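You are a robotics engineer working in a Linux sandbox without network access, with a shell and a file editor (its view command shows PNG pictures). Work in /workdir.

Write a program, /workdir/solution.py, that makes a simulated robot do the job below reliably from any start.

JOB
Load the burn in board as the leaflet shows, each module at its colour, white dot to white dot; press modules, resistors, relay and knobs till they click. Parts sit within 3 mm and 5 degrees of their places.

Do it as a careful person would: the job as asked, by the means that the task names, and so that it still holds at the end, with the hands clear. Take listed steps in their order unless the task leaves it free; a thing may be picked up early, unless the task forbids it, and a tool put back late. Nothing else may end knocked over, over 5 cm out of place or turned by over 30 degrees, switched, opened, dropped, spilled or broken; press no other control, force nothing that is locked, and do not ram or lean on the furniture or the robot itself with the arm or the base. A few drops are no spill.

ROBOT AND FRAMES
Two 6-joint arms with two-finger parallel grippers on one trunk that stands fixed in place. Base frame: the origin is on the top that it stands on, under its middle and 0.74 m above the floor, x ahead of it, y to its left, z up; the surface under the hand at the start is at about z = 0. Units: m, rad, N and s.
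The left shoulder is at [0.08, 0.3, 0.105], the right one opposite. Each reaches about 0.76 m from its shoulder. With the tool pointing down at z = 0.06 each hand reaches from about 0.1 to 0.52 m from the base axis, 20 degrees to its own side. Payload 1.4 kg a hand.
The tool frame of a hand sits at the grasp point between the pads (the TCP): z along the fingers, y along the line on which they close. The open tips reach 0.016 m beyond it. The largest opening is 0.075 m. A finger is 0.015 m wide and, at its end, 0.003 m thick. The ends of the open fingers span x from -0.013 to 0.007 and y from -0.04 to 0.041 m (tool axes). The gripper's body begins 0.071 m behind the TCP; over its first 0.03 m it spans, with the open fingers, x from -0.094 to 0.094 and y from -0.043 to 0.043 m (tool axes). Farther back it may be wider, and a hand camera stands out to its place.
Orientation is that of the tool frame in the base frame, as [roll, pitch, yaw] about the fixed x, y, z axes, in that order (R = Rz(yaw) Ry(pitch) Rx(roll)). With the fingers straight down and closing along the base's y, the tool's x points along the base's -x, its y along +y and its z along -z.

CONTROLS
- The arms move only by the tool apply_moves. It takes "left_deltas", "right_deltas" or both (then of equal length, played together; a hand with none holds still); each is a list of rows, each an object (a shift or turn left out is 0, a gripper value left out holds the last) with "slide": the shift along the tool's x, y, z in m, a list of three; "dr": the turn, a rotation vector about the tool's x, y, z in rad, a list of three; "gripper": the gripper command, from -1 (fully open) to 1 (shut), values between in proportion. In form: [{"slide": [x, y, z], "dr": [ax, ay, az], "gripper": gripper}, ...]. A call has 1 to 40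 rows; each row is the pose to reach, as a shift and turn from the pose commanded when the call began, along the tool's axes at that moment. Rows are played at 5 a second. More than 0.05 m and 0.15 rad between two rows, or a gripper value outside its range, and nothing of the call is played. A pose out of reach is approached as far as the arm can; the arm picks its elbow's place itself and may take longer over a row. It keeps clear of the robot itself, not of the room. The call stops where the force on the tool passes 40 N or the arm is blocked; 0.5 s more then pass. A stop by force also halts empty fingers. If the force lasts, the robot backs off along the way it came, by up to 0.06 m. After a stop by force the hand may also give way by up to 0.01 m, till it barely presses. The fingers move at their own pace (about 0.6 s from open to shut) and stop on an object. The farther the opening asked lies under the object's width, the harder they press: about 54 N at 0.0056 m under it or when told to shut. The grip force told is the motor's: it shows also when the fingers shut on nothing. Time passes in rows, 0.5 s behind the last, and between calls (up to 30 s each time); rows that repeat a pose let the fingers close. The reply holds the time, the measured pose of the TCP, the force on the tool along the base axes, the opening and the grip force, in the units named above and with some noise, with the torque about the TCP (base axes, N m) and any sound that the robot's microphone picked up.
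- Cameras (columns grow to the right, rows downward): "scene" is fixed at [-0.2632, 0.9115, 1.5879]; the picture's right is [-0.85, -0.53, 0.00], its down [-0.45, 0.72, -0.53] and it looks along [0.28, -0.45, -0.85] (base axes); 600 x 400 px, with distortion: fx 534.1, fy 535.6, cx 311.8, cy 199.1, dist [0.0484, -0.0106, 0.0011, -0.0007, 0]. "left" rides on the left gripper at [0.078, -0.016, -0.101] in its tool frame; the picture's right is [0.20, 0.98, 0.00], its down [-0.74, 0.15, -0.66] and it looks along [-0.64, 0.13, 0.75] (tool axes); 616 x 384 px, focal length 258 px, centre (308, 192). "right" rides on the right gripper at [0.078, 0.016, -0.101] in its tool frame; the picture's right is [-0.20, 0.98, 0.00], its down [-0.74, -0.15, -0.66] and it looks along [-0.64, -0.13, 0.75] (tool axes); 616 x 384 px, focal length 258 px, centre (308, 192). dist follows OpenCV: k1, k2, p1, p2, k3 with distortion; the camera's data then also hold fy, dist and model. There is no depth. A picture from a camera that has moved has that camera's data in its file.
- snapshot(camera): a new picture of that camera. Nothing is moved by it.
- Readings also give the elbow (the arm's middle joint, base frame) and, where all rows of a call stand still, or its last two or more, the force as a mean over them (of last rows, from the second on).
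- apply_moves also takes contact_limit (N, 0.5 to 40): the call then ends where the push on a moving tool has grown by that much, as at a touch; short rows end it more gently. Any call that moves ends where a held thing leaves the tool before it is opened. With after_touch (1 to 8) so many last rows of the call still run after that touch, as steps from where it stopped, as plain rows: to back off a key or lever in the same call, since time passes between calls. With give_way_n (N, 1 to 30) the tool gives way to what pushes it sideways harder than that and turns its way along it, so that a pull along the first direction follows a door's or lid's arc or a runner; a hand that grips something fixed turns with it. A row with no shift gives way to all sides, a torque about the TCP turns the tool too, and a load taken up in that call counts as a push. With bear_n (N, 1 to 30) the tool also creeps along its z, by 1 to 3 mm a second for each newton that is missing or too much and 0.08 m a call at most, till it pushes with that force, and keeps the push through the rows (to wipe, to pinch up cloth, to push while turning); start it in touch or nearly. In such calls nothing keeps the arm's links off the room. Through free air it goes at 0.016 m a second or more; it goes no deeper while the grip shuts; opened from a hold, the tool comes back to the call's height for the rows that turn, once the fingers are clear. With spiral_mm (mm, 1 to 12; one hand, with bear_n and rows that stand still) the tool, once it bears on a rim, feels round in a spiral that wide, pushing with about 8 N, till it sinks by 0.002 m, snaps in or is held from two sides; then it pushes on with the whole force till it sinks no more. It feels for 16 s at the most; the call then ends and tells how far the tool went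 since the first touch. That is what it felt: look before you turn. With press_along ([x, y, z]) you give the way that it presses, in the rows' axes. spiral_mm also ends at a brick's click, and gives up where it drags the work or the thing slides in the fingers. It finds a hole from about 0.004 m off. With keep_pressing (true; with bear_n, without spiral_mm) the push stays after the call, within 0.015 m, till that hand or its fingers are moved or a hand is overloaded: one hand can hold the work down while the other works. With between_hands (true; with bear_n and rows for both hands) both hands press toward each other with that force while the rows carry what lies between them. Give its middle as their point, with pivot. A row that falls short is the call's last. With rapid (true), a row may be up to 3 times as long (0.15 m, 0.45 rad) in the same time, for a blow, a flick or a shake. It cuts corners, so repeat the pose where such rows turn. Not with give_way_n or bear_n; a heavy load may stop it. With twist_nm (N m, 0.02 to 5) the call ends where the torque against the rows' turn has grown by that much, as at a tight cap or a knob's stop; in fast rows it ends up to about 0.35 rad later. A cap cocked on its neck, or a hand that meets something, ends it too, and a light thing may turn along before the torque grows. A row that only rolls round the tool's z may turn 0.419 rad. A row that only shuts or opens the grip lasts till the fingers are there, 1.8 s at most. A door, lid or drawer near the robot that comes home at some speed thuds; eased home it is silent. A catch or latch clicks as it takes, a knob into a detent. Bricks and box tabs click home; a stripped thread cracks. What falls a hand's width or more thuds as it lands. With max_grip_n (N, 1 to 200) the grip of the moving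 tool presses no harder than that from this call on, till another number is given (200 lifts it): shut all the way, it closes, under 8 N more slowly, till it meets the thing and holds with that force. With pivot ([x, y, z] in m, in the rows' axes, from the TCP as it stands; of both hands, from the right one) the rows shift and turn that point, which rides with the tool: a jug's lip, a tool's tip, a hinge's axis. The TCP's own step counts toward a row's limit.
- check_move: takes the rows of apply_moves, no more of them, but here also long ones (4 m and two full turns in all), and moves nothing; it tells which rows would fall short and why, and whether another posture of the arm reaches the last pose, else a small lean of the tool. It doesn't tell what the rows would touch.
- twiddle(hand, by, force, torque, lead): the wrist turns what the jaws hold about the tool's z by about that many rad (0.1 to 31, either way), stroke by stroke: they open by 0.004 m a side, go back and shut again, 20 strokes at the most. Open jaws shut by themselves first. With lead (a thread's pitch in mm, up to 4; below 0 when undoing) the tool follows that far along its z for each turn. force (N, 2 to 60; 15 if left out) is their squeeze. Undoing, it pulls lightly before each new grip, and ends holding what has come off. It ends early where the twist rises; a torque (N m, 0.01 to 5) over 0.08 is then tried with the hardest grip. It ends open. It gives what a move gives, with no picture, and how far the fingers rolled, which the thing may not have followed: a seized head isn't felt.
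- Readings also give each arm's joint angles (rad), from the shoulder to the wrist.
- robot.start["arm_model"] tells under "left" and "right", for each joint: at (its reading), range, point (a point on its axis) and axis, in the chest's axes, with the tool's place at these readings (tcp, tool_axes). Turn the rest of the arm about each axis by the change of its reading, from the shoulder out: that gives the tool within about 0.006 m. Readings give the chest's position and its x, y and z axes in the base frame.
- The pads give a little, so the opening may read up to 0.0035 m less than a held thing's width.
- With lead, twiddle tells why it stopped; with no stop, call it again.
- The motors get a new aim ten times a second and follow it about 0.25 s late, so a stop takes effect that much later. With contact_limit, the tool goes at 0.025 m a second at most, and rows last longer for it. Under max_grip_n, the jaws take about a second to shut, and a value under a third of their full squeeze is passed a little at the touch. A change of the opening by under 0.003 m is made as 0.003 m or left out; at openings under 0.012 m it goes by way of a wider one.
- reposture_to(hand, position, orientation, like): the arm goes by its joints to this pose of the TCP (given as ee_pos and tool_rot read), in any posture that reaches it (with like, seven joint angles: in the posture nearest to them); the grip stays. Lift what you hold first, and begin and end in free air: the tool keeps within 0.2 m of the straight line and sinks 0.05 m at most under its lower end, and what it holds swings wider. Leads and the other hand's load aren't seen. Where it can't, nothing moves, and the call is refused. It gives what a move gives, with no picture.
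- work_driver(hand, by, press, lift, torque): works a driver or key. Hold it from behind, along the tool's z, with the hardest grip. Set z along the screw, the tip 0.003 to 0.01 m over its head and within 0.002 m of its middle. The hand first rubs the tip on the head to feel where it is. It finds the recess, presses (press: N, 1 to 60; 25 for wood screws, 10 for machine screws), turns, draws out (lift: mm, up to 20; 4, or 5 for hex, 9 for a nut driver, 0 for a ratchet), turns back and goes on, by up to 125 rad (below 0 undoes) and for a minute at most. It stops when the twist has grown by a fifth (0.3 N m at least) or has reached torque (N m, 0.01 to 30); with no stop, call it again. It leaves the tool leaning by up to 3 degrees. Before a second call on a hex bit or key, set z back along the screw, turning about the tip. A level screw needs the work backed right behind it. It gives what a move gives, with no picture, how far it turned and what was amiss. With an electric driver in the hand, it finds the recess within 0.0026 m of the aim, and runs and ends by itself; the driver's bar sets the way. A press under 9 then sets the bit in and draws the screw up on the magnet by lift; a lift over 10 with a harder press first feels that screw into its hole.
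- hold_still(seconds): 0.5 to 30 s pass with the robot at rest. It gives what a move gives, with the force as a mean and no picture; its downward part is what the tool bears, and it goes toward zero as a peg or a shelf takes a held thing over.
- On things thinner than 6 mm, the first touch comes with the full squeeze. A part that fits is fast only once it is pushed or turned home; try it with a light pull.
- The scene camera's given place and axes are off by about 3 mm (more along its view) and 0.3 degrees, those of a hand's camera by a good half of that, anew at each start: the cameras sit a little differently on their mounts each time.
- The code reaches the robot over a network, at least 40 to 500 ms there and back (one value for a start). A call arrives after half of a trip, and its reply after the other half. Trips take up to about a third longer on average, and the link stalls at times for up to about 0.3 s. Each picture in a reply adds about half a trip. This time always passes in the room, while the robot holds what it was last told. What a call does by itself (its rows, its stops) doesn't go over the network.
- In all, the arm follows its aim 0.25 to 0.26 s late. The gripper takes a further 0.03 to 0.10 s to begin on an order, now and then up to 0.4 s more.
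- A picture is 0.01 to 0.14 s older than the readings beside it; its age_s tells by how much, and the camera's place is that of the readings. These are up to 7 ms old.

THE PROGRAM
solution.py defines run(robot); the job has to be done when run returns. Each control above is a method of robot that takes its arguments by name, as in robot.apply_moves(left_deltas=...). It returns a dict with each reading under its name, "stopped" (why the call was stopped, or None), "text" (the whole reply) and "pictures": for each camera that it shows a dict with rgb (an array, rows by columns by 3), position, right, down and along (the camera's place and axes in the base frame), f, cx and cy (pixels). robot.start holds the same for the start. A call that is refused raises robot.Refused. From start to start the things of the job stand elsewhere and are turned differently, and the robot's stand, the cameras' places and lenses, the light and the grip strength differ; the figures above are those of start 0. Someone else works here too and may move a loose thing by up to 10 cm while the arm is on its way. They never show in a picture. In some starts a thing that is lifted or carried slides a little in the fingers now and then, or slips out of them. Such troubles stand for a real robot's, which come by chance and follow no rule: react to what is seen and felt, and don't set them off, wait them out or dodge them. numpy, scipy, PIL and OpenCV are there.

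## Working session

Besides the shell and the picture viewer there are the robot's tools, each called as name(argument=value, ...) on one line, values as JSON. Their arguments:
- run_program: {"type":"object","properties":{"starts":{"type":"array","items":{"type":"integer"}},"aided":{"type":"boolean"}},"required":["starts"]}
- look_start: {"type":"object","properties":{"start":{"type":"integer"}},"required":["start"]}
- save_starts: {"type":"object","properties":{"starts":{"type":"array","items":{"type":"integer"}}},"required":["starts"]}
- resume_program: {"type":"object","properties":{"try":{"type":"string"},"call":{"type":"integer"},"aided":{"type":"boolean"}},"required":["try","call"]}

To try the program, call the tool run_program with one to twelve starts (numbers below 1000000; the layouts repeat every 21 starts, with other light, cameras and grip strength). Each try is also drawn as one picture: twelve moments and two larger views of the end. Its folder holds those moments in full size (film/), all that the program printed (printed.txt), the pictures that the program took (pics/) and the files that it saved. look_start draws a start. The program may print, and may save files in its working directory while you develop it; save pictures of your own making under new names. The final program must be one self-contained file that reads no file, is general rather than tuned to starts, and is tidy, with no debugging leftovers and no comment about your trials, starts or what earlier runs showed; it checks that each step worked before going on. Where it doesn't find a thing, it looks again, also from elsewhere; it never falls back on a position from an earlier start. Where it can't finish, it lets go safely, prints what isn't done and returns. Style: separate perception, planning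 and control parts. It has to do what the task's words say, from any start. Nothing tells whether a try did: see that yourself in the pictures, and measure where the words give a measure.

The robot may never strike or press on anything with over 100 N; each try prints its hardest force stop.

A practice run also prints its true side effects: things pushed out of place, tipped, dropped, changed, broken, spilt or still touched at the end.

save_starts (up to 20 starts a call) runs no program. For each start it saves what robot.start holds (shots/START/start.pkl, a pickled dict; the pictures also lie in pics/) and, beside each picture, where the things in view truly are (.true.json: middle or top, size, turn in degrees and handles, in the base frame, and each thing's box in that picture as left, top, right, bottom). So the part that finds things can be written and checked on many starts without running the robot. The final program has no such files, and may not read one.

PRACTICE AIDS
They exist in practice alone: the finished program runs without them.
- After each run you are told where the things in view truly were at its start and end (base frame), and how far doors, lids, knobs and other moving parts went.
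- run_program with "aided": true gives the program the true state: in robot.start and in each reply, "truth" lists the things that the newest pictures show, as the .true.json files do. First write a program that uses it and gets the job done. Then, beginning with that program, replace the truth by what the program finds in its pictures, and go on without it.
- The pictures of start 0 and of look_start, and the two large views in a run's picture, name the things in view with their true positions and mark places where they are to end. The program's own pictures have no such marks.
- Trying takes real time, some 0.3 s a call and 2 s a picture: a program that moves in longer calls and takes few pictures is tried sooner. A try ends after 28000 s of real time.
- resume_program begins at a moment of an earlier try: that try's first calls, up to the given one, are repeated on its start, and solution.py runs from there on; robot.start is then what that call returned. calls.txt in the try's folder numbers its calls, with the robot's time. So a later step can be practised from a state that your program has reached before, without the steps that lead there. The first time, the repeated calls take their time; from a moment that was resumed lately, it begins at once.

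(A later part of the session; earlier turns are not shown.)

View /workdir/runs/008_start0/film.png

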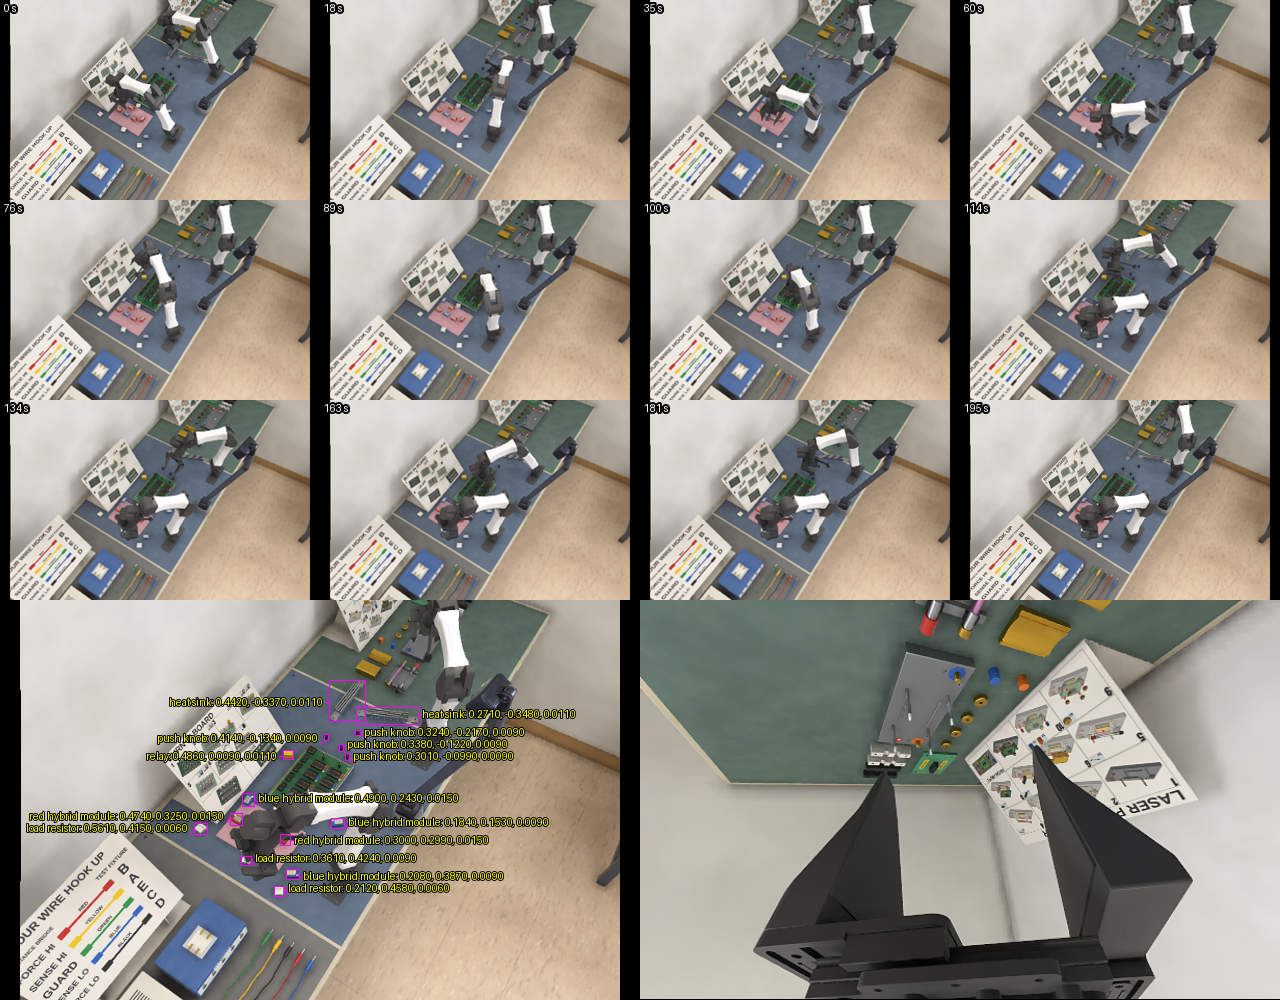

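```bash
cd /workdir; ls runs/008_start0 runs/008_start0/pics | head -60; cat runs/008_start0/calls.txt | head -20
```

```text
runs/008_start0:
calls.txt
film
film.png
log.pkl
pics
printed.txt
solution.py

runs/008_start0/pics:
000_left.json
000_left.png
000_right.json
000_right.png
000_scene.json
000_scene.png
006_left.json
006_left.png
009_left.json
009_left.png
011_left.json
011_left.png
014_left.json
014_left.png
017_left.json
017_left.png
019_left.json
019_left.png
022_left.json
022_left.png
025_left.json
025_left.png
028_left.json
028_left.png
031_left.json
031_left.png
035_left.json
035_left.png
059_right.json
059_right.png
063_right.json
063_right.png
065_right.json
065_right.png
068_right.json
068_right.png
071_right.json
071_right.png
073_right.json
073_right.png
076_right.json
076_right.png
078_right.json
078_right.png
080_right.json
080_right.png
1 0.8 s reposture_to
2 1.7 s reposture_to
3 5.1 s apply_moves
4 8.6 s apply_moves
5 8.7 s snapshot
6 17.6 s apply_moves
7 17.7 s snapshot
8 21.8 s apply_moves
9 22.0 s snapshot
10 28.9 s apply_moves
11 29.1 s snapshot
12 35.4 s apply_moves
13 35.5 s snapshot
14 39.7 s apply_moves
15 39.8 s snapshot
16 45.4 s apply_moves
17 45.5 s snapshot
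18 54.1 s apply_moves
19 54.3 s snapshot
20 59.9 s apply_moves
```

run_program(starts=[22,23,24,25,27,28,29,30,31], aided=true)

```text
start 22: the program ran to its end; ended at 184 s after 80 calls; force stops 0; side effects: none; picture: runs/009_start22/film.png
truly, at the start (base frame, m): heat sink middle [0.357, -0.451, 0.011], turned -170.0 degrees; heat sink middle [0.373, -0.277, 0.011], turned -6.0 degrees; red hybrid module middle [0.34, 0.264, 0.015], turned -50.0 degrees; blue hybrid module middle [0.217, 0.175, 0.009], turned -144.0 degrees; blue hybrid module middle [0.423, 0.32, 0.015], turned 118.0 degrees; red hybrid module middle [0.447, 0.204, 0.015], turned -69.0 degrees; blue hybrid module middle [0.494, 0.119, 0.009], turned -147.0 degrees; red hybrid module middle [0.482, 0.255, 0.015], turned 90.0 degrees; blue hybrid module middle [0.282, 0.271, 0.015], turned 17.0 degrees; red hybrid module middle [0.356, 0.198, 0.015], turned -90.0 degrees; load resistor middle [0.18, 0.029, 0.006], turned -60.0 degrees; load resistor middle [0.549, 0.263, 0.006], turned 58.0 degrees; load resistor middle [0.22, 0.103, 0.006], turned 97.0 degrees; load resistor middle [0.482, 0.384, 0.006], turned -146.0 degrees; push knob middle [0.609, -0.289, 0.009], turned 159.0 degrees; push knob middle [0.493, -0.082, 0.009], turned -173.0 degrees
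truly, at the end (base frame, m): heat sink middle [0.357, -0.451, 0.011], turned -170.0 degrees; heat sink middle [0.373, -0.277, 0.011], turned -6.0 degrees; red hybrid module middle [0.34, 0.264, 0.015], turned -50.0 degrees; blue hybrid module middle [0.217, 0.175, 0.009], turned -144.0 degrees; blue hybrid module middle [0.423, 0.32, 0.015], turned 118.0 degrees; red hybrid module middle [0.447, 0.204, 0.015], turned -69.0 degrees; blue hybrid module middle [0.494, 0.119, 0.009], turned -147.0 degrees; red hybrid module middle [0.482, 0.255, 0.015], turned 90.0 degrees; blue hybrid module middle [0.282, 0.271, 0.015], turned 17.0 degrees; red hybrid module middle [0.356, 0.198, 0.015], turned -90.0 degrees; load resistor middle [0.18, 0.029, 0.006], turned -60.0 degrees; load resistor middle [0.549, 0.263, 0.006], turned 58.0 degrees; load resistor middle [0.22, 0.103, 0.006], turned 97.0 degrees; load resistor middle [0.482, 0.384, 0.006], turned -146.0 degrees; push knob middle [0.609, -0.289, 0.009], turned 159.0 degrees; push knob middle [0.493, -0.082, 0.009], turned -173.0 degrees
left board (0.82, 1270) [-0.61  0.18  1.5   1.14 -0.44  0.62]
left board (0.89, 1278) [-1.31  0.15  1.86  1.3   0.74 -1.57]
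left board (0.78, 925) [-0.7   0.28  1.56  1.4  -0.26 -1.93]
left board (0.87, 1306) [-0.37 -0.09  2.25  0.32 -0.56  1.85]
cover 76.05868391492176 0.6786941580756014 [ 0.02  0.37  1.51  1.23  0.45 -1.7 ]
cover 37.129873750391994 0.8316151202749141 [-0.34  0.01  2.06  1.13  0.65 -1.82]
cover 23.735354656612955 0.8831615120274914 [-0.81  0.34  1.56  1.26 -0.69  0.73]
cover 12.161361402459516 0.9226804123711341 [-0.51  0.36  1.47  0.99  0.06 -0.67]
cover 7.868284627766755 0.9570446735395189 [-0.73 -0.41  2.23  1.43  0.45 -0.78]
cover 4.361688959462577 0.9570446735395189 [-1.04  0.45  1.03  1.37  0.39 -1.83]
cover 3.6017772998420727 0.9742268041237113 [ 0.58 -0.29  1.97  1.37  0.47 -1.18]
settle [0.3  0.23 0.34] True 0 [0.3  0.23 0.34]
settle [0.68 0.54 0.65] False 6 [0.48 0.35 0.91]
settle [0.35 0.91 2.22] True 1 [0.49 0.22 0.31]
settle [0.34 0.33 0.29] True 0 [0.34 0.33 0.29]
right board (0.9, 1273) [ 1.18 -0.14  2.25  0.97 -0.73  1.93]
right board (0.86, 1308) [ 0.8   0.3   1.37  1.26  0.07 -0.42]
right board (0.84, 1250) [ 0.48 -0.01  1.4   1.38  0.23  1.82]
right board (0.9, 1197) [ 0.23 -0.19  2.19  0.96  0.73 -1.29]
cover 28.183804669132655 0.7268041237113402 [-1.12  0.    1.82  1.3   0.32 -0.21]
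cover 13.83613284468434 0.9123711340206185 [-0.51  0.47  1.29  0.81  0.71 -1.58]
cover 6.326204509627435 0.9432989690721649 [-0.72 -0.15  2.2   1.31  0.53 -0.58]
cover 5.233569698764935 0.9879725085910653 [-0.8   0.63  1.1   1.13  0.73 -0.95]
cover 1.579924011664779 0.9948453608247423 [-0.85  0.02  1.94  1.45 -0.17  0.3 ]
settle [0.78 0.5  0.55] True 2 [0.34 0.3  0.63]
settle [0.63 0.55 1.31] True 4 [0.29 0.32 0.53]
settle [0.63 0.07 1.11] True 4 [0.34 0.16 0.58]
settle [0.44 0.58 0.38] False 6 [0.84 0.55 0.81]
[[-0.05  1.    0.    0.35]
 [-1.   -0.05  0.   -0.05]
 [ 0.    0.    1.    0.02]
 [ 0.    0.    0.    1.  ]]
calls 80 pictures 20 sim 183.9 cpu 8

start 23: the program ran to its end; ended at 174 s after 79 calls; force stops 0; side effects: none; picture: runs/009_start23/film.png
truly, at the start (base frame, m): heat sink middle [0.238, -0.203, 0.011], turned 177.0 degrees; heat sink middle [0.275, -0.317, 0.011], turned 179.0 degrees; red hybrid module middle [0.348, 0.225, 0.015], turned -90.0 degrees; blue hybrid module middle [0.244, 0.169, 0.013], turned 129.0 degrees; blue hybrid module middle [0.403, 0.217, 0.015], turned 108.0 degrees; red hybrid module middle [0.431, 0.155, 0.015], turned 69.0 degrees; blue hybrid module middle [0.47, 0.086, 0.009], turned -48.0 degrees; red hybrid module middle [0.52, 0.231, 0.012], turned -76.0 degrees; blue hybrid module middle [0.239, 0.234, 0.012], turned -100.0 degrees; red hybrid module middle [0.343, 0.132, 0.013], turned -154.0 degrees; load resistor middle [0.474, 0.355, 0.006], turned 180.0 degrees; load resistor middle [0.283, 0.366, 0.006], turned -6.0 degrees; load resistor middle [0.459, 0.217, 0.012], turned 71.0 degrees; load resistor middle [0.407, 0.359, 0.006], turned 177.0 degrees; push knob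 middle [0.316, -0.444, 0.009], turned 134.0 degrees; push knob middle [0.533, -0.324, 0.009], turned 53.0 degrees
truly, at the end (base frame, m): heat sink middle [0.238, -0.203, 0.011], turned 177.0 degrees; heat sink middle [0.275, -0.317, 0.011], turned 179.0 degrees; red hybrid module middle [0.348, 0.225, 0.015], turned -90.0 degrees; blue hybrid module middle [0.244, 0.169, 0.013], turned 129.0 degrees; blue hybrid module middle [0.403, 0.217, 0.015], turned 108.0 degrees; red hybrid module middle [0.431, 0.155, 0.015], turned 69.0 degrees; blue hybrid module middle [0.47, 0.086, 0.009], turned -48.0 degrees; red hybrid module middle [0.52, 0.231, 0.012], turned -76.0 degrees; blue hybrid module middle [0.239, 0.234, 0.012], turned -100.0 degrees; red hybrid module middle [0.343, 0.132, 0.013], turned -154.0 degrees; load resistor middle [0.474, 0.355, 0.006], turned 180.0 degrees; load resistor middle [0.283, 0.366, 0.006], turned -6.0 degrees; load resistor middle [0.459, 0.217, 0.012], turned 71.0 degrees; load resistor middle [0.407, 0.359, 0.006], turned 177.0 degrees; push knob middle [0.316, -0.444, 0.009], turned 134.0 degrees; push knob middle [0.533, -0.324, 0.009], turned 53.0 degrees
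left board (0.83, 1267) [-0.6   0.19  1.48  1.15 -0.44  0.63]
left board (0.88, 1197) [-1.31  0.18  1.86  1.3   0.75 -1.57]
left board (0.76, 837) [-0.7   0.27  1.56  1.4  -0.26 -1.93]
left board (0.79, 1077) [-1.   -0.26  2.29  0.39  0.18 -1.71]
cover 76.05868391492176 0.6701030927835051 [ 0.02  0.37  1.49  1.24  0.46 -1.73]
cover 37.129873750391994 0.8230240549828178 [-0.34  0.02  2.07  1.12  0.65 -1.82]
cover 21.873079816761297 0.8711340206185567 [-0.81  0.33  1.57  1.24 -0.69  0.73]
cover 12.271702276989032 0.9209621993127147 [-0.51  0.37  1.46  0.99  0.07 -0.68]
cover 7.868284627766755 0.9553264604810997 [-0.72 -0.4   2.23  1.43  0.45 -0.78]
cover 4.016542105861326 0.9587628865979382 [-0.94  0.61  1.07  1.25  0.58 -1.8 ]
cover 3.6017772998420727 0.9759450171821306 [ 0.58 -0.28  1.97  1.37  0.47 -1.18]
settle [0.42 0.53 2.07] True 1 [0.43 0.21 0.26]
settle [0.16 0.52 0.43] True 0 [0.16 0.52 0.43]
settle [1.35 1.   0.98] True 4 [0.15 0.41 0.32]
settle [0.35 0.25 0.19] True 0 [0.35 0.25 0.19]
right board (0.66, 966) [ 0.8   0.3   1.36  1.26  0.07 -0.43]
right board (0.75, 1136) [ 1.17 -0.15  2.25  0.97 -0.73  1.94]
right board None [ 0.51 -0.27  2.    0.99  0.18  1.44]
right board (0.65, 859) [ 0.23 -0.18  2.19  0.97  0.73 -1.29]
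right board (0.76, 956) [ 1.39  0.56  1.3   1.4  -0.69  1.21]
cover 44.34357485554789 0.7697594501718213 [-0.11  0.15  1.79  1.07 -0.55  1.67]
cover 12.938088520861035 0.8298969072164949 [-1.25 -0.59  2.15  1.3  -0.07 -1.02]
cover 8.209060799410762 0.9484536082474226 [-0.55  0.21  1.6   0.91  0.59 -1.3 ]
cover 2.625545482313752 0.9604810996563574 [-0.72 -0.14  2.19  1.31  0.53 -0.57]
settle [1.02 0.26 0.31] True 3 [0.42 0.31 0.98]
settle [0.74 1.18 0.76] True 4 [0.34 0.27 0.76]
settle [2.06 0.26 2.36] False 6 [1.64 1.38 1.28]
settle [0.56 0.28 1.36] True 4 [0.43 0.27 0.42]
[[ 0.02  1.    0.    0.34]
 [-1.    0.02  0.   -0.03]
 [ 0.    0.    1.    0.02]
 [ 0.    0.    0.    1.  ]]
calls 79 pictures 20 sim 173.8 cpu 14

start 24: the program ran to its end; ended at 205 s after 100 calls; force stops 0; side effects: none; picture: runs/009_start24/film.png
truly, at the start (base frame, m): heat sink middle [0.296, -0.103, 0.011], turned -3.0 degrees; heat sink middle [0.542, -0.261, 0.011], turned -153.0 degrees; red hybrid module middle [0.365, 0.373, 0.015], turned -113.0 degrees; blue hybrid module middle [0.285, 0.267, 0.015], turned -90.0 degrees; blue hybrid module middle [0.424, 0.457, 0.009], turned -88.0 degrees; red hybrid module middle [0.411, 0.267, 0.015], turned -90.0 degrees; blue hybrid module middle [0.493, 0.271, 0.015], turned 151.0 degrees; red hybrid module middle [0.548, 0.395, 0.009], turned -99.0 degrees; blue hybrid module middle [0.296, 0.341, 0.015], turned 40.0 degrees; red hybrid module middle [0.348, 0.267, 0.015], turned -90.0 degrees; load resistor middle [0.492, 0.184, 0.006], turned 157.0 degrees; load resistor middle [0.448, 0.335, 0.012], turned 40.0 degrees; load resistor middle [0.173, 0.377, 0.006], turned -179.0 degrees; load resistor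 middle [0.492, 0.49, 0.006], turned -8.0 degrees; push knob middle [0.356, -0.253, 0.009], turned -19.0 degrees; push knob middle [0.216, -0.201, 0.009], turned -164.0 degrees
truly, at the end (base frame, m): heat sink middle [0.296, -0.103, 0.011], turned -3.0 degrees; heat sink middle [0.542, -0.261, 0.011], turned -153.0 degrees; red hybrid module middle [0.365, 0.373, 0.015], turned -113.0 degrees; blue hybrid module middle [0.285, 0.267, 0.015], turned -90.0 degrees; blue hybrid module middle [0.424, 0.457, 0.009], turned -88.0 degrees; red hybrid module middle [0.411, 0.267, 0.015], turned -90.0 degrees; blue hybrid module middle [0.493, 0.271, 0.015], turned 151.0 degrees; red hybrid module middle [0.548, 0.395, 0.009], turned -99.0 degrees; blue hybrid module middle [0.296, 0.341, 0.015], turned 40.0 degrees; red hybrid module middle [0.348, 0.267, 0.015], turned -90.0 degrees; load resistor middle [0.492, 0.184, 0.006], turned 157.0 degrees; load resistor middle [0.448, 0.335, 0.012], turned 40.0 degrees; load resistor middle [0.173, 0.377, 0.006], turned -179.0 degrees; load resistor middle [0.492, 0.49, 0.006], turned -8.0 degrees; push knob middle [0.356, -0.253, 0.009], turned -19.0 degrees; push knob middle [0.216, -0.201, 0.009], turned -164.0 degrees
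left board (0.85, 1257) [-0.6   0.19  1.47  1.16 -0.44  0.63]
left board (0.88, 1117) [-1.25  0.12  2.05  1.31  0.68 -1.41]
left board (0.76, 944) [-0.46 -0.3   2.09  0.76 -0.13 -1.61]
left board (0.85, 1013) [-0.48 -0.09  2.21  0.33 -0.34  1.43]
cover 76.50988950348867 0.6374570446735395 [ 0.02  0.36  1.52  1.23  0.45 -1.71]
cover 48.02182919465663 0.7800687285223368 [-0.96 -0.32  1.94  1.28 -0.33  0.85]
cover 30.52265888504199 0.9209621993127147 [-0.34  0.02  2.08  1.11  0.66 -1.82]
cover 9.991537990227275 0.9604810996563574 [ 0.02  0.17  1.79  0.94 -0.42  1.56]
cover 6.032684778833253 0.9828178694158075 [ 0.49 -0.41  2.26  1.41  0.58 -0.91]
cover 4.568398600682046 0.9845360824742269 [-1.04  0.46  1.01  1.37  0.39 -1.83]
cover 2.2092475428086256 0.9845360824742269 [-1.38 -0.18  1.92  0.73  0.1  -1.88]
settle [0.81 1.34 1.15] False 6 [0.34 0.49 0.85]
settle [0.61 1.71 0.76] False 6 [0.56 0.28 1.08]
settle [2.3  1.94 4.13] False 6 [0.74 0.71 0.47]
settle [1.5  0.18 1.  ] False 6 [0.34 0.27 0.53]
right board (0.77, 1010) [ 0.68  0.53  1.24  1.07  0.57 -0.13]
right board (0.79, 1129) [ 1.38  0.56  1.31  1.39 -0.68  1.2 ]
right board (0.71, 1056) [ 1.21 -0.31  2.2   0.41 -0.43  1.9 ]
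right board (0.73, 1199) [ 0.63 -0.27  2.01  0.71  0.42 -1.84]
cover 25.25050897927597 0.7697594501718213 [ 0.21  0.25  1.67  1.31 -0.58  1.54]
cover 13.294356032723847 0.8608247422680413 [-0.1  -0.54  2.28  1.28 -0.59  1.51]
cover 6.868787535850041 0.929553264604811 [-0.26 -0.09  2.1   1.06  0.33 -1.29]
cover 3.796307618609015 0.9673539518900344 [-0.39  0.77  0.76  1.45 -0.02  1.79]
cover 2.2915560213744137 0.9862542955326461 [ 0.65  0.41  1.57  1.33 -0.66  1.63]
settle [0.68 1.41 0.13] True 3 [0.23 0.46 0.22]
settle [0.71 0.14 0.44] True 4 [0.48 0.35 0.17]
settle [2.07 0.39 1.  ] False 6 [0.45 0.84 0.57]
settle [0.16 1.05 0.18] False 6 [0.24 0.05 0.37]
[[ 0.02  1.    0.    0.35]
 [-1.    0.02  0.    0.07]
 [ 0.    0.    1.    0.02]
 [ 0.    0.    0.    1.  ]]
calls 100 pictures 20 sim 205.0 cpu 10

start 25: the program ran to its end; ended at 185 s after 81 calls; force stops 0; side effects: wire chart was pushed out of place; picture: runs/009_start25/film.png
truly, at the start (base frame, m): heat sink middle [0.344, -0.273, 0.011], turned -1.0 degrees; heat sink middle [0.378, -0.335, 0.011], turned 0.0 degrees; red hybrid module middle [0.348, 0.175, 0.015], turned -90.0 degrees; blue hybrid module middle [0.285, 0.117, 0.015], turned -90.0 degrees; blue hybrid module middle [0.38, 0.235, 0.015], turned 177.0 degrees; red hybrid module middle [0.411, 0.117, 0.015], turned -90.0 degrees; blue hybrid module middle [0.494, 0.112, 0.015], turned 91.0 degrees; red hybrid module middle [0.537, 0.312, 0.009], turned 153.0 degrees; blue hybrid module middle [0.266, 0.178, 0.015], turned 43.0 degrees; red hybrid module middle [0.352, 0.079, 0.012], turned -62.0 degrees; load resistor middle [0.588, 0.286, 0.006], turned 177.0 degrees; load resistor middle [0.506, 0.041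, 0.006], turned 172.0 degrees; push knob middle [0.164, -0.292, 0.009], turned -13.0 degrees; push knob middle [0.616, -0.393, 0.009], turned -47.0 degrees; push knob middle [0.322, -0.503, 0.009], turned 171.0 degrees; push knob middle [0.139, -0.329, 0.009], turned 54.0 degrees
truly, at the end (base frame, m): heat sink middle [0.344, -0.273, 0.011], turned -1.0 degrees; heat sink middle [0.378, -0.335, 0.011], turned 0.0 degrees; red hybrid module middle [0.348, 0.175, 0.015], turned -90.0 degrees; blue hybrid module middle [0.285, 0.117, 0.015], turned -90.0 degrees; blue hybrid module middle [0.38, 0.235, 0.015], turned 177.0 degrees; red hybrid module middle [0.411, 0.117, 0.015], turned -90.0 degrees; blue hybrid module middle [0.494, 0.112, 0.015], turned 91.0 degrees; red hybrid module middle [0.537, 0.312, 0.009], turned 153.0 degrees; blue hybrid module middle [0.266, 0.178, 0.015], turned 43.0 degrees; red hybrid module middle [0.352, 0.079, 0.012], turned -62.0 degrees; load resistor middle [0.588, 0.286, 0.006], turned 177.0 degrees; load resistor middle [0.175, 0.08, 0.006], turned 114.0 degrees; load resistor middle [0.283, 0.342, 0.006], turned -22.0 degrees; load resistor middle [0.506, 0.041, 0.006], turned 172.0 degrees; push knob middle [0.164, -0.292, 0.009], turned -13.0 degrees; push knob middle [0.616, -0.393, 0.009], turned -47.0 degrees
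left board (0.78, 1219) [-0.6   0.18  1.48  1.15 -0.44  0.63]
left board (0.87, 1182) [-1.22  0.45  1.48  1.26  0.67 -1.79]
left board (0.74, 1033) [-1.   -0.27  2.3   0.38  0.18 -1.71]
left board (0.73, 940) [-1.15  0.07  1.72  0.88  0.4   1.75]
cover 89.14813364481444 0.5773195876288659 [ 0.04 -0.06  1.87  1.31  0.38 -1.48]
cover 32.33646372588042 0.7199312714776632 [-0.34  0.02  2.06  1.12  0.65 -1.82]
cover 29.02879025215792 0.8161512027491409 [-0.96 -0.33  1.94  1.28 -0.33  0.85]
cover 12.096320145929452 0.8694158075601375 [ 0.02  0.17  1.8   0.93 -0.43  1.57]
cover 6.125548343089909 0.8934707903780069 [ 0.19 -0.21  2.2   1.28  0.46 -1.38]
cover 5.403281752135983 0.9209621993127147 [-0.94  0.62  1.06  1.26  0.57 -1.81]
cover 5.023360048026588 0.9673539518900344 [ 0.66  0.39  1.48  0.75 -0.62  1.93]
settle [2.05 0.77 3.2 ] True 4 [0.35 0.34 0.44]
settle [0.59 0.67 0.35] True 1 [0.34 0.16 0.88]
settle [0.67 3.15 3.47] True 3 [0.26 0.37 0.66]
settle [1.14 0.79 0.82] True 3 [0.47 0.19 0.77]
right board (0.85, 1139) [ 0.31  0.56  1.32  1.42  0.67 -0.28]
right board (0.88, 1313) [ 1.18 -0.14  2.25  0.98 -0.73  1.93]
right board (0.86, 1177) [-0.07 -0.28  2.14  0.91  0.63 -1.91]
right board (0.75, 1023) [ 0.99  0.04  1.65  1.29 -0.41 -1.61]
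cover 48.38247185782746 0.7852233676975945 [-0.11  0.15  1.79  1.07 -0.54  1.68]
cover 15.211615799297032 0.8573883161512027 [-0.84 -0.47  2.26  1.2  -0.18  1.42]
cover 6.855175602687264 0.9518900343642611 [-0.56  0.22  1.59  0.92  0.6  -1.3 ]
cover 2.644561975280414 0.9707903780068728 [-0.98 -0.6   2.26  1.34  0.05 -1.64]
settle [0.25 1.08 0.27] False 6 [0.27 0.46 1.08]
settle [0.66 0.06 4.09] False 6 [0.08 0.39 1.03]
settle [0.53 0.2  0.17] True 0 [0.53 0.2  0.17]
settle [0.39 0.39 0.22] True 0 [0.39 0.39 0.22]
[[-0.02  1.    0.    0.34]
 [-1.   -0.02  0.   -0.09]
 [ 0.    0.    1.    0.02]
 [ 0.    0.    0.    1.  ]]
calls 81 pictures 19 sim 184.9 cpu 8

start 27: the program ran to its end; ended at 172 s after 82 calls; force stops 0; side effects: none; picture: runs/009_start27/film.png
truly, at the start (base frame, m): heat sink middle [0.114, -0.166, 0.011], turned -11.0 degrees; heat sink middle [0.564, -0.435, 0.011], turned -11.0 degrees; red hybrid module middle [0.262, 0.211, 0.015], turned -141.0 degrees; blue hybrid module middle [0.245, 0.129, 0.012], turned 86.0 degrees; blue hybrid module middle [0.414, 0.263, 0.015], turned 50.0 degrees; red hybrid module middle [0.411, 0.167, 0.015], turned -90.0 degrees; blue hybrid module middle [0.474, 0.167, 0.015], turned -90.0 degrees; red hybrid module middle [0.401, 0.351, 0.009], turned -102.0 degrees; blue hybrid module middle [0.134, 0.055, 0.009], turned -10.0 degrees; red hybrid module middle [0.348, 0.167, 0.015], turned -90.0 degrees; load resistor middle [0.204, 0.064, 0.006], turned 79.0 degrees; load resistor middle [0.555, 0.307, 0.006], turned 65.0 degrees; load resistor middle [0.476, 0.074, 0.006], turned -156.0 degrees; load resistor middle [0.535, 0.369, 0.006], turned -12.0 degrees; push knob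 middle [0.325, -0.227, 0.009], turned -33.0 degrees; push knob middle [0.485, -0.198, 0.009], turned 9.0 degrees
truly, at the end (base frame, m): heat sink middle [0.114, -0.166, 0.011], turned -11.0 degrees; heat sink middle [0.564, -0.435, 0.011], turned -11.0 degrees; red hybrid module middle [0.262, 0.211, 0.015], turned -141.0 degrees; blue hybrid module middle [0.245, 0.129, 0.012], turned 86.0 degrees; blue hybrid module middle [0.414, 0.263, 0.015], turned 50.0 degrees; red hybrid module middle [0.411, 0.167, 0.015], turned -90.0 degrees; blue hybrid module middle [0.474, 0.167, 0.015], turned -90.0 degrees; red hybrid module middle [0.401, 0.351, 0.009], turned -102.0 degrees; blue hybrid module middle [0.134, 0.055, 0.009], turned -10.0 degrees; red hybrid module middle [0.348, 0.167, 0.015], turned -90.0 degrees; load resistor middle [0.204, 0.064, 0.006], turned 79.0 degrees; load resistor middle [0.555, 0.307, 0.006], turned 65.0 degrees; load resistor middle [0.476, 0.074, 0.006], turned -156.0 degrees; load resistor middle [0.535, 0.369, 0.006], turned -12.0 degrees; push knob middle [0.303, -0.371, 0.009], turned 54.0 degrees; push knob middle [0.325, -0.227, 0.009], turned -33.0 degrees
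left board (0.8, 1243) [-0.6   0.18  1.49  1.15 -0.44  0.62]
left board (0.85, 1249) [-1.31  0.15  1.86  1.3   0.74 -1.57]
left board (0.75, 890) [-0.7   0.28  1.56  1.4  -0.26 -1.94]
left board (0.84, 1261) [-0.37 -0.09  2.25  0.33 -0.55  1.85]
cover 76.05868391492176 0.6786941580756014 [ 0.02  0.36  1.52  1.22  0.45 -1.71]
cover 37.129873750391994 0.8316151202749141 [-0.35  0.01  2.07  1.12  0.65 -1.82]
cover 23.735354656612955 0.8831615120274914 [-0.81  0.33  1.57  1.26 -0.69  0.75]
cover 12.161361402459516 0.9226804123711341 [-0.5   0.37  1.47  1.    0.07 -0.68]
cover 7.868284627766755 0.9570446735395189 [-0.72 -0.41  2.24  1.42  0.45 -0.79]
cover 4.361688959462577 0.9570446735395189 [-1.04  0.45  1.02  1.38  0.39 -1.84]
cover 3.6017772998420727 0.9742268041237113 [ 0.57 -0.28  1.96  1.37  0.47 -1.18]
settle [0.22 0.05 1.18] True 3 [0.08 0.15 1.02]
settle [0.72 0.26 0.75] True 1 [0.33 0.16 0.73]
settle [0.9  0.41 0.43] True 2 [0.29 0.36 0.5 ]
settle [0.33 0.59 0.37] False 6 [0.8  0.48 0.74]
right board (0.84, 1226) [ 1.18 -0.13  2.24  0.99 -0.72  1.93]
right board (0.76, 1138) [ 0.8   0.3   1.36  1.27  0.06 -0.43]
right board (0.77, 1061) [ 0.23 -0.2   2.19  0.96  0.73 -1.29]
right board (0.68, 944) [ 0.51 -0.27  1.99  0.99  0.19  1.43]
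cover 28.013991326180438 0.7663230240549829 [-0.11  0.14  1.79  1.07 -0.54  1.68]
cover 12.938088520861035 0.8264604810996563 [-1.26 -0.59  2.15  1.3  -0.06 -1.01]
cover 8.38598602874766 0.9553264604810997 [-0.52  0.47  1.29  0.81  0.71 -1.59]
cover 4.707629704281372 0.9879725085910653 [-0.58 -0.1   2.05  1.03  0.4  -1.53]
settle [0.3  1.32 0.73] True 3 [0.46 0.52 0.52]
settle [1.97 0.41 0.72] False 6 [0.21 0.45 0.96]
settle [1.47 1.78 0.34] True 4 [0.12 0.31 0.82]
settle [1.66 1.16 0.42] True 2 [0.27 0.13 0.66]
[[-0.02  1.    0.    0.35]
 [-1.   -0.02  0.   -0.04]
 [ 0.    0.    1.    0.02]
 [ 0.    0.    0.    1.  ]]
calls 82 pictures 19 sim 171.8 cpu 9

start 28: the program crashed; ended at 69 s after 20 calls; force stops 0; side effects: wire chart is still touched; picture: runs/009_start28/film.png
truly, at the start (base frame, m): heat sink middle [0.297, -0.299, 0.011], turned 0.0 degrees; heat sink middle [0.403, -0.365, 0.011], turned -175.0 degrees; red hybrid module middle [0.248, 0.175, 0.015], turned -90.0 degrees; blue hybrid module middle [0.183, 0.086, 0.014], turned -126.0 degrees; blue hybrid module middle [0.297, 0.133, 0.015], turned -173.0 degrees; red hybrid module middle [0.261, 0.074, 0.009], turned -91.0 degrees; blue hybrid module middle [0.387, -0.017, 0.009], turned -45.0 degrees; red hybrid module middle [0.401, 0.186, 0.015], turned 82.0 degrees; blue hybrid module middle [0.185, 0.175, 0.015], turned -90.0 degrees; red hybrid module middle [0.248, 0.117, 0.015], turned -90.0 degrees; load resistor middle [0.337, 0.33, 0.006], turned -7.0 degrees; load resistor middle [0.394, 0.049, 0.006], turned -140.0 degrees; load resistor middle [0.136, 0.145, 0.009], turned 115.0 degrees; load resistor middle [0.082, 0.044, 0.006], turned -74.0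 degrees; push knob middle [0.38, -0.464, 0.009], turned 12.0 degrees; push knob middle [0.397, -0.229, 0.009], turned 56.0 degrees
truly, at the end (base frame, m): heat sink middle [0.297, -0.299, 0.011], turned 0.0 degrees; heat sink middle [0.403, -0.365, 0.011], turned -175.0 degrees; red hybrid module middle [0.248, 0.175, 0.015], turned -90.0 degrees; blue hybrid module middle [0.183, 0.086, 0.014], turned -126.0 degrees; blue hybrid module middle [0.297, 0.133, 0.015], turned -173.0 degrees; red hybrid module middle [0.261, 0.074, 0.009], turned -91.0 degrees; blue hybrid module middle [0.387, -0.017, 0.009], turned -45.0 degrees; red hybrid module middle [0.401, 0.186, 0.015], turned 82.0 degrees; blue hybrid module middle [0.185, 0.175, 0.015], turned -90.0 degrees; red hybrid module middle [0.248, 0.117, 0.015], turned -90.0 degrees; load resistor middle [0.394, 0.049, 0.006], turned -140.0 degrees; load resistor middle [0.136, 0.145, 0.009], turned 115.0 degrees; load resistor middle [0.082, 0.044, 0.006], turned -74.0 degrees; push knob middle [0.38, -0.464, 0.009], turned 12.0 degrees; push knob middle [0.397, -0.229, 0.009], turned 56.0 degrees; push knob middle [0.306, -0.434, 0.009], turned -177.0 degrees
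 (left hand)': 'the arm was blocked (forearm on something outside); the commanded pose is now the measured one'}
Traceback (most recent call last):
  File "solution.py", line 1269, in run
    try: _run(_R)
         ~~~~^^^^
  File "solution.py", line 1213, in run
    k = shoot(gain / gain[ok].max() - 0.04 * effort(look.angles - arm.angles))
  File "solution.py", line 1190, in shoot
    if go(arm, look.angles[k]): break
       ~~^^^^^^^^^^^^^^^^^^^^^
  File "solution.py", line 1179, in go
    arm.follow(path, rest=2); return True
    ~~~~~~~~~~^^^^^^^^^^^^^^
  File "solution.py", line 1133, in follow
    self.send(np.vstack([commands, commands[[-1] * rest]]), opening, path[1:-1])
    ~~~~~~~~~^^^^^^^^^^^^^^^^^^^^^^^^^^^^^^^^^^^^^^^^^^^^^^^^^^^^^^^^^^^^^^^^^^^
  File "solution.py", line 1262, in _sendlog
    try: _send(arm, commands, *a, **k)
         ~~~~~^^^^^^^^^^^^^^^^^^^^^^^^
  File "solution.py", line 1104, in send
    raise Trouble(f"the {self.hand} arm stopped: {reply['stopped'] or short}")
<run_path>.Trouble: the left arm stopped: stopped in row 18 (left hand): the arm was blocked (forearm on something outside); the commanded pose is now the measured one

calls 20 pictures 8 sim 68.5 cpu 4
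Traceback (most recent call last):
  File "solution.py", line 1269, in run
    try: _run(_R)
         ~~~~^^^^
  File "solution.py", line 1213, in run
    k = shoot(gain / gain[ok].max() - 0.04 * effort(look.angles - arm.angles))
  File "solution.py", line 1190, in shoot
    if go(arm, look.angles[k]): break
       ~~^^^^^^^^^^^^^^^^^^^^^
  File "solution.py", line 1179, in go
    arm.follow(path, rest=2); return True
    ~~~~~~~~~~^^^^^^^^^^^^^^
  File "solution.py", line 1133, in follow
    self.send(np.vstack([commands, commands[[-1] * rest]]), opening, path[1:-1])
    ~~~~~~~~~^^^^^^^^^^^^^^^^^^^^^^^^^^^^^^^^^^^^^^^^^^^^^^^^^^^^^^^^^^^^^^^^^^^
  File "solution.py", line 1262, in _sendlog
    try: _send(arm, commands, *a, **k)
         ~~~~~^^^^^^^^^^^^^^^^^^^^^^^^
  File "solution.py", line 1104, in send
    raise Trouble(f"the {self.hand} arm stopped: {reply['stopped'] or short}")
<run_path>.Trouble: the left arm stopped: stopped in row 18 (left hand): the arm was blocked (forearm on something outside); the commanded pose is now the measured one

start 29: the program ran to its end; ended at 172 s after 86 calls; force stops 0; side effects: none; picture: runs/009_start29/film.png
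truly, at the start (base frame, m): heat sink middle [0.378, -0.22, 0.011], turned 0.0 degrees; heat sink middle [0.222, -0.383, 0.011], turned 84.0 degrees; red hybrid module middle [0.352, 0.272, 0.015], turned -32.0 degrees; blue hybrid module middle [0.288, 0.142, 0.015], turned -91.0 degrees; blue hybrid module middle [0.411, 0.225, 0.015], turned 90.0 degrees; red hybrid module middle [0.411, 0.167, 0.015], turned -90.0 degrees; blue hybrid module middle [0.5, 0.179, 0.015], turned 104.0 degrees; red hybrid module middle [0.516, 0.237, 0.012], turned -100.0 degrees; blue hybrid module middle [0.242, 0.217, 0.012], turned 36.0 degrees; red hybrid module middle [0.348, 0.167, 0.015], turned -90.0 degrees; load resistor middle [0.402, 0.397, 0.006], turned 179.0 degrees; load resistor middle [0.638, 0.196, 0.006], turned -42.0 degrees; load resistor middle [0.189, 0.116, 0.006], turned 149.0 degrees; load resistor middle [0.557, 0.324, 0.006], turned 7.0 degrees; push knob middle [0.612, -0.353, 0.009], turned -43.0 degrees; push knob middle [0.34, -0.26, 0.009], turned -8.0 degrees
truly, at the end (base frame, m): heat sink middle [0.378, -0.22, 0.011], turned 0.0 degrees; heat sink middle [0.222, -0.383, 0.011], turned 84.0 degrees; red hybrid module middle [0.352, 0.272, 0.015], turned -32.0 degrees; blue hybrid module middle [0.288, 0.142, 0.015], turned -91.0 degrees; blue hybrid module middle [0.411, 0.225, 0.015], turned 90.0 degrees; red hybrid module middle [0.411, 0.167, 0.015], turned -90.0 degrees; blue hybrid module middle [0.5, 0.179, 0.015], turned 104.0 degrees; red hybrid module middle [0.516, 0.237, 0.012], turned -100.0 degrees; blue hybrid module middle [0.242, 0.217, 0.012], turned 36.0 degrees; red hybrid module middle [0.348, 0.167, 0.015], turned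 -90.0 degrees; load resistor middle [0.402, 0.397, 0.006], turned 179.0 degrees; load resistor middle [0.638, 0.196, 0.006], turned -42.0 degrees; load resistor middle [0.189, 0.116, 0.006], turned 149.0 degrees; load resistor middle [0.557, 0.324, 0.006], turned 7.0 degrees; push knob middle [0.612, -0.353, 0.009], turned -43.0 degrees; push knob middle [0.34, -0.26, 0.009], turned -8.0 degrees
left board (0.77, 1189) [-0.6   0.19  1.48  1.15 -0.44  0.62]
left board (0.82, 1118) [-1.31  0.18  1.87  1.3   0.74 -1.58]
left board (0.71, 774) [-0.69  0.28  1.56  1.4  -0.26 -1.93]
left board (0.72, 958) [-0.99 -0.26  2.3   0.39  0.16 -1.72]
cover 76.05868391492176 0.6701030927835051 [ 0.02  0.36  1.51  1.23  0.46 -1.73]
cover 37.129873750391994 0.8230240549828178 [-0.33  0.    2.07  1.11  0.65 -1.83]
cover 21.873079816761297 0.8711340206185567 [-0.8   0.33  1.56  1.26 -0.68  0.73]
cover 12.271702276989032 0.9209621993127147 [-0.51  0.37  1.47  0.99  0.06 -0.67]
cover 7.868284627766755 0.9553264604810997 [-0.73 -0.41  2.24  1.44  0.45 -0.78]
cover 4.016542105861326 0.9587628865979382 [-0.94  0.61  1.08  1.25  0.58 -1.81]
cover 3.6017772998420727 0.9759450171821306 [ 0.57 -0.29  1.97  1.37  0.47 -1.18]
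settle [1.81 0.27 0.67] False 6 [0.9 0.3 0.6]
settle [1.28 0.08 1.57] True 2 [0.13 0.11 0.42]
settle [0.7  0.24 1.63] False 6 [0.38 0.7  1.07]
settle [1.34 1.08 1.28] False 6 [0.6  0.5  1.46]
right board (0.77, 1149) [ 0.8   0.3   1.36  1.26  0.07 -0.43]
right board (0.84, 1249) [ 1.17 -0.14  2.24  0.98 -0.72  1.93]
right board (0.66, 973) [ 0.49 -0.    1.4   1.38  0.22  1.82]
right board (0.76, 1043) [ 0.23 -0.19  2.19  0.97  0.73 -1.29]
cover 44.34357485554789 0.7697594501718213 [-0.11  0.14  1.79  1.07 -0.54  1.68]
cover 12.938088520861035 0.8298969072164949 [-1.25 -0.59  2.15  1.3  -0.07 -1.02]
cover 8.209060799410762 0.9484536082474226 [-0.55  0.23  1.58  0.92  0.59 -1.31]
cover 2.5313172681710325 0.9604810996563574 [-0.72 -0.14  2.19  1.31  0.53 -0.57]
settle [0.82 0.79 1.21] True 3 [0.49 0.24 0.24]
settle [0.44 0.19 0.57] True 0 [0.44 0.19 0.57]
settle [0.57 0.68 1.62] True 2 [0.48 0.44 0.09]
settle [0.75 0.61 0.36] False 6 [0.71 0.43 0.55]
[[ 0.    1.    0.    0.34]
 [-1.    0.    0.   -0.03]
 [ 0.    0.    1.    0.02]
 [ 0.    0.    0.    1.  ]]
calls 86 pictures 19 sim 172.2 cpu 11

start 30: the program ran to its end; ended at 219 s after 92 calls; force stops 0; side effects: none; picture: runs/009_start30/film.png
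truly, at the start (base frame, m): heat sink middle [0.38, -0.219, 0.011], turned 0.0 degrees; heat sink middle [0.263, -0.439, 0.011], turned -130.0 degrees; red hybrid module middle [0.312, 0.337, 0.009], turned -102.0 degrees; blue hybrid module middle [0.285, 0.167, 0.015], turned -90.0 degrees; blue hybrid module middle [0.386, 0.256, 0.015], turned 168.0 degrees; red hybrid module middle [0.426, 0.195, 0.015], turned -46.0 degrees; blue hybrid module middle [0.488, 0.144, 0.015], turned -94.0 degrees; red hybrid module middle [0.551, 0.322, 0.009], turned 7.0 degrees; blue hybrid module middle [0.325, 0.226, 0.015], turned -165.0 degrees; red hybrid module middle [0.348, 0.167, 0.015], turned -90.0 degrees; load resistor middle [0.479, 0.101, 0.006], turned 24.0 degrees; load resistor middle [0.1, 0.05, 0.006], turned 44.0 degrees; load resistor middle [0.203, 0.154, 0.006], turned -5.0 degrees; load resistor middle [0.345, 0.387, 0.006], turned 74.0 degrees; push knob middle [0.216, 0.075, 0.009], turned 33.0 degrees; push knob middle [0.623, -0.332, 0.009], turned -48.0 degrees
truly, at the end (base frame, m): heat sink middle [0.38, -0.219, 0.011], turned 0.0 degrees; heat sink middle [0.263, -0.439, 0.011], turned -130.0 degrees; red hybrid module middle [0.312, 0.337, 0.009], turned -102.0 degrees; blue hybrid module middle [0.285, 0.167, 0.015], turned -90.0 degrees; blue hybrid module middle [0.386, 0.256, 0.015], turned 168.0 degrees; red hybrid module middle [0.426, 0.195, 0.015], turned -46.0 degrees; blue hybrid module middle [0.488, 0.144, 0.015], turned -94.0 degrees; red hybrid module middle [0.551, 0.322, 0.009], turned 7.0 degrees; blue hybrid module middle [0.325, 0.226, 0.015], turned -165.0 degrees; red hybrid module middle [0.348, 0.167, 0.015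], turned -90.0 degrees; load resistor middle [0.479, 0.101, 0.006], turned 24.0 degrees; load resistor middle [0.1, 0.05, 0.006], turned 44.0 degrees; load resistor middle [0.203, 0.154, 0.006], turned -5.0 degrees; load resistor middle [0.345, 0.387, 0.006], turned 74.0 degrees; push knob middle [0.216, 0.075, 0.009], turned 33.0 degrees; push knob middle [0.623, -0.332, 0.009], turned -48.0 degrees
left board None [-0.6   0.19  1.48  1.15 -0.44  0.63]
left board (0.76, 1212) [-1.3  -0.14  1.94  1.35  0.62 -1.77]
left board None [-0.6   0.22  1.63  0.94 -0.2  -1.74]
left board (0.74, 1089) [-0.37 -0.09  2.25  0.32 -0.56  1.85]
left board (0.76, 1134) [-0.72  0.43  0.86  1.21  0.07  1.86]
left board (0.76, 870) [-1.09  0.73  0.98  1.31  0.68 -1.35]
cover 74.87700074175144 0.6460481099656358 [ 0.02  0.36  1.51  1.23  0.48 -1.72]
cover 35.25572410645198 0.7594501718213058 [-0.96 -0.32  1.94  1.28 -0.33  0.85]
cover 28.519755303447663 0.9054982817869416 [-0.34  0.02  2.07  1.12  0.65 -1.82]
cover 10.476828146891307 0.9381443298969072 [-0.97 -0.09  2.14  1.35  0.49 -0.9 ]
cover 4.861243080968549 0.9604810996563574 [ 0.57 -0.29  1.97  1.38  0.48 -1.18]
cover 3.5224141336371098 0.993127147766323 [ 0.38  0.32  1.75  0.98 -0.67  1.18]
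cover 2.44001446368906 0.993127147766323 [-0.98  0.22  1.24  1.02 -0.   -1.8 ]
settle [0.63 0.1  1.97] True 1 [0.29 0.26 0.36]
settle [0.68 0.34 1.02] True 1 [0.29 0.4  0.52]
settle [1.24 1.77 2.43] False 6 [1.21 0.96 1.33]
settle [0.73 0.67 0.5 ] False 6 [1.43 0.64 0.2 ]
right board (0.9, 1354) [ 1.18 -0.13  2.24  0.99 -0.73  1.92]
right board (0.84, 1313) [ 0.8   0.3   1.37  1.26  0.07 -0.42]
right board (0.86, 1215) [ 0.69  0.3   1.21  1.43 -0.09  1.57]
right board (0.89, 1258) [ 0.23 -0.2   2.19  0.96  0.73 -1.29]
cover 28.04579340701237 0.7405498281786942 [-0.11  0.15  1.78  1.09 -0.54  1.68]
cover 8.360037417765097 0.865979381443299 [ 0.23  0.05  1.85  1.23 -0.64  1.94]
cover 4.965841381359512 0.9278350515463918 [-0.71 -0.13  2.19  1.31  0.52 -0.57]
cover 2.5809986783442858 0.9518900343642611 [-1.12  0.01  1.81  1.29  0.32 -0.21]
cover 1.7007123472803891 0.9948453608247423 [-0.52  0.46  1.3   0.81  0.7  -1.58]
settle [0.51 2.13 0.62] True 3 [0.42 0.33 0.23]
settle [1.2  1.77 1.08] False 6 [0.33 0.56 0.97]
settle [0.17 1.06 5.75] True 3 [0.19 0.17 0.77]
settle [1.47 0.86 0.7 ] True 4 [0.37 0.32 0.43]
[[ 0.    1.    0.    0.36]
 [-1.    0.    0.   -0.03]
 [ 0.    0.    1.    0.02]
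 [ 0.    0.    0.    1.  ]]
calls 92 pictures 22 sim 219.2 cpu 16

start 31: the program ran to its end; ended at 197 s after 78 calls; force stops 0; side effects: none; picture: runs/009_start31/film.png
truly, at the start (base frame, m): heat sink middle [0.264, -0.104, 0.011], turned -9.0 degrees; heat sink middle [0.459, -0.36, 0.011], turned -166.0 degrees; red hybrid module middle [0.338, 0.319, 0.015], turned -93.0 degrees; blue hybrid module middle [0.272, 0.264, 0.015], turned -93.0 degrees; blue hybrid module middle [0.401, 0.315, 0.015], turned 87.0 degrees; red hybrid module middle [0.427, 0.255, 0.015], turned -175.0 degrees; blue hybrid module middle [0.478, 0.255, 0.015], turned -91.0 degrees; red hybrid module middle [0.594, 0.365, 0.009], turned -4.0 degrees; blue hybrid module middle [0.272, 0.403, 0.015], turned -5.0 degrees; red hybrid module middle [0.335, 0.261, 0.015], turned -93.0 degrees; load resistor middle [0.341, 0.466, 0.006], turned -86.0 degrees; load resistor middle [0.464, 0.336, 0.012], turned 178.0 degrees; load resistor middle [0.204, 0.498, 0.006], turned 155.0 degrees; push knob middle [0.484, -0.002, 0.009], turned -59.0 degrees; push knob middle [0.324, -0.209, 0.009], turned -1.0 degrees; push knob middle [0.21, -0.244, 0.009], turned -33.0 degrees
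truly, at the end (base frame, m): heat sink middle [0.264, -0.104, 0.011], turned -9.0 degrees; heat sink middle [0.459, -0.36, 0.011], turned -166.0 degrees; red hybrid module middle [0.338, 0.319, 0.015], turned -93.0 degrees; blue hybrid module middle [0.272, 0.264, 0.015], turned -93.0 degrees; blue hybrid module middle [0.401, 0.315, 0.015], turned 87.0 degrees; red hybrid module middle [0.427, 0.255, 0.015], turned -175.0 degrees; blue hybrid module middle [0.478, 0.255, 0.015], turned -91.0 degrees; red hybrid module middle [0.594, 0.365, 0.009], turned -4.0 degrees; blue hybrid module middle [0.272, 0.403, 0.015], turned -5.0 degrees; red hybrid module middle [0.335, 0.261, 0.015], turned -93.0 degrees; load resistor middle [0.341, 0.466, 0.006], turned -86.0 degrees; load resistor middle [0.464, 0.336, 0.012], turned 178.0 degrees; load resistor middle [0.547, 0.424, 0.006], turned 121.0 degrees; load resistor middle [0.204, 0.498, 0.006], turned 155.0 degrees; push knob middle [0.484, -0.002, 0.009], turned -59.0 degrees; push knob middle [0.133, -0.267, 0.009], turned 54.0 degrees
left board (0.86, 1249) [-0.6   0.19  1.48  1.16 -0.44  0.63]
left board (0.89, 1163) [-1.25  0.12  2.05  1.31  0.69 -1.43]
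left board (0.78, 930) [-0.46 -0.3   2.09  0.76 -0.14 -1.61]
left board (0.86, 1003) [-0.48 -0.09  2.21  0.34 -0.35  1.44]
cover 76.50988950348867 0.6374570446735395 [ 0.01  0.36  1.51  1.22  0.45 -1.71]
cover 48.02182919465663 0.7800687285223368 [-0.97 -0.33  1.95  1.28 -0.33  0.85]
cover 30.52265888504199 0.9209621993127147 [-0.34  0.02  2.07  1.11  0.65 -1.82]
cover 9.991537990227275 0.9604810996563574 [ 0.02  0.17  1.8   0.94 -0.42  1.56]
cover 6.032684778833253 0.9828178694158075 [ 0.48 -0.41  2.26  1.42  0.58 -0.9 ]
cover 4.568398600682046 0.9845360824742269 [-1.04  0.44  1.03  1.36  0.39 -1.83]
cover 2.2092475428086256 0.9845360824742269 [-1.38 -0.18  1.91  0.73  0.1  -1.87]
settle [0.16 1.17 1.01] True 2 [0.41 0.33 0.54]
settle [0.3  1.81 0.15] True 2 [0.22 0.48 0.79]
settle [0.23 2.35 0.18] True 2 [0.23 0.29 1.06]
settle [1.7  0.75 0.85] False 6 [0.32 0.18 1.69]
right board (0.82, 990) [ 0.68  0.53  1.25  1.06  0.57 -0.13]
right board (0.84, 1199) [ 1.38  0.56  1.31  1.4  -0.68  1.2 ]
right board (0.77, 1151) [ 1.21 -0.31  2.2   0.41 -0.43  1.91]
right board (0.75, 963) [0.73 0.42 1.39 1.01 0.22 1.85]
cover 25.25050897927597 0.7697594501718213 [ 0.21  0.26  1.66  1.32 -0.58  1.54]
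cover 13.294356032723847 0.8608247422680413 [-0.11 -0.54  2.28  1.29 -0.59  1.51]
cover 6.889171779397662 0.929553264604811 [-0.26 -0.08  2.09  1.06  0.33 -1.29]
cover 3.796307618609015 0.9673539518900344 [-0.39  0.78  0.75  1.45 -0.02  1.8 ]
cover 2.2915560213744137 0.9862542955326461 [ 0.65  0.41  1.56  1.34 -0.66  1.63]
settle [0.92 0.81 0.58] True 2 [0.15 0.28 0.78]
settle [0.15 0.92 0.65] False 6 [0.53 0.65 0.62]
settle [0.63 1.13 0.38] True 1 [0.15 0.34 0.4 ]
settle [0.09 0.05 0.42] True 0 [0.09 0.05 0.42]
[[ 0.01  1.    0.    0.35]
 [-1.    0.01  0.    0.07]
 [ 0.    0.    1.    0.02]
 [ 0.    0.    0.    1.  ]]
calls 78 pictures 20 sim 196.6 cpu 8
```

View /workdir/runs/009_start28/film.png

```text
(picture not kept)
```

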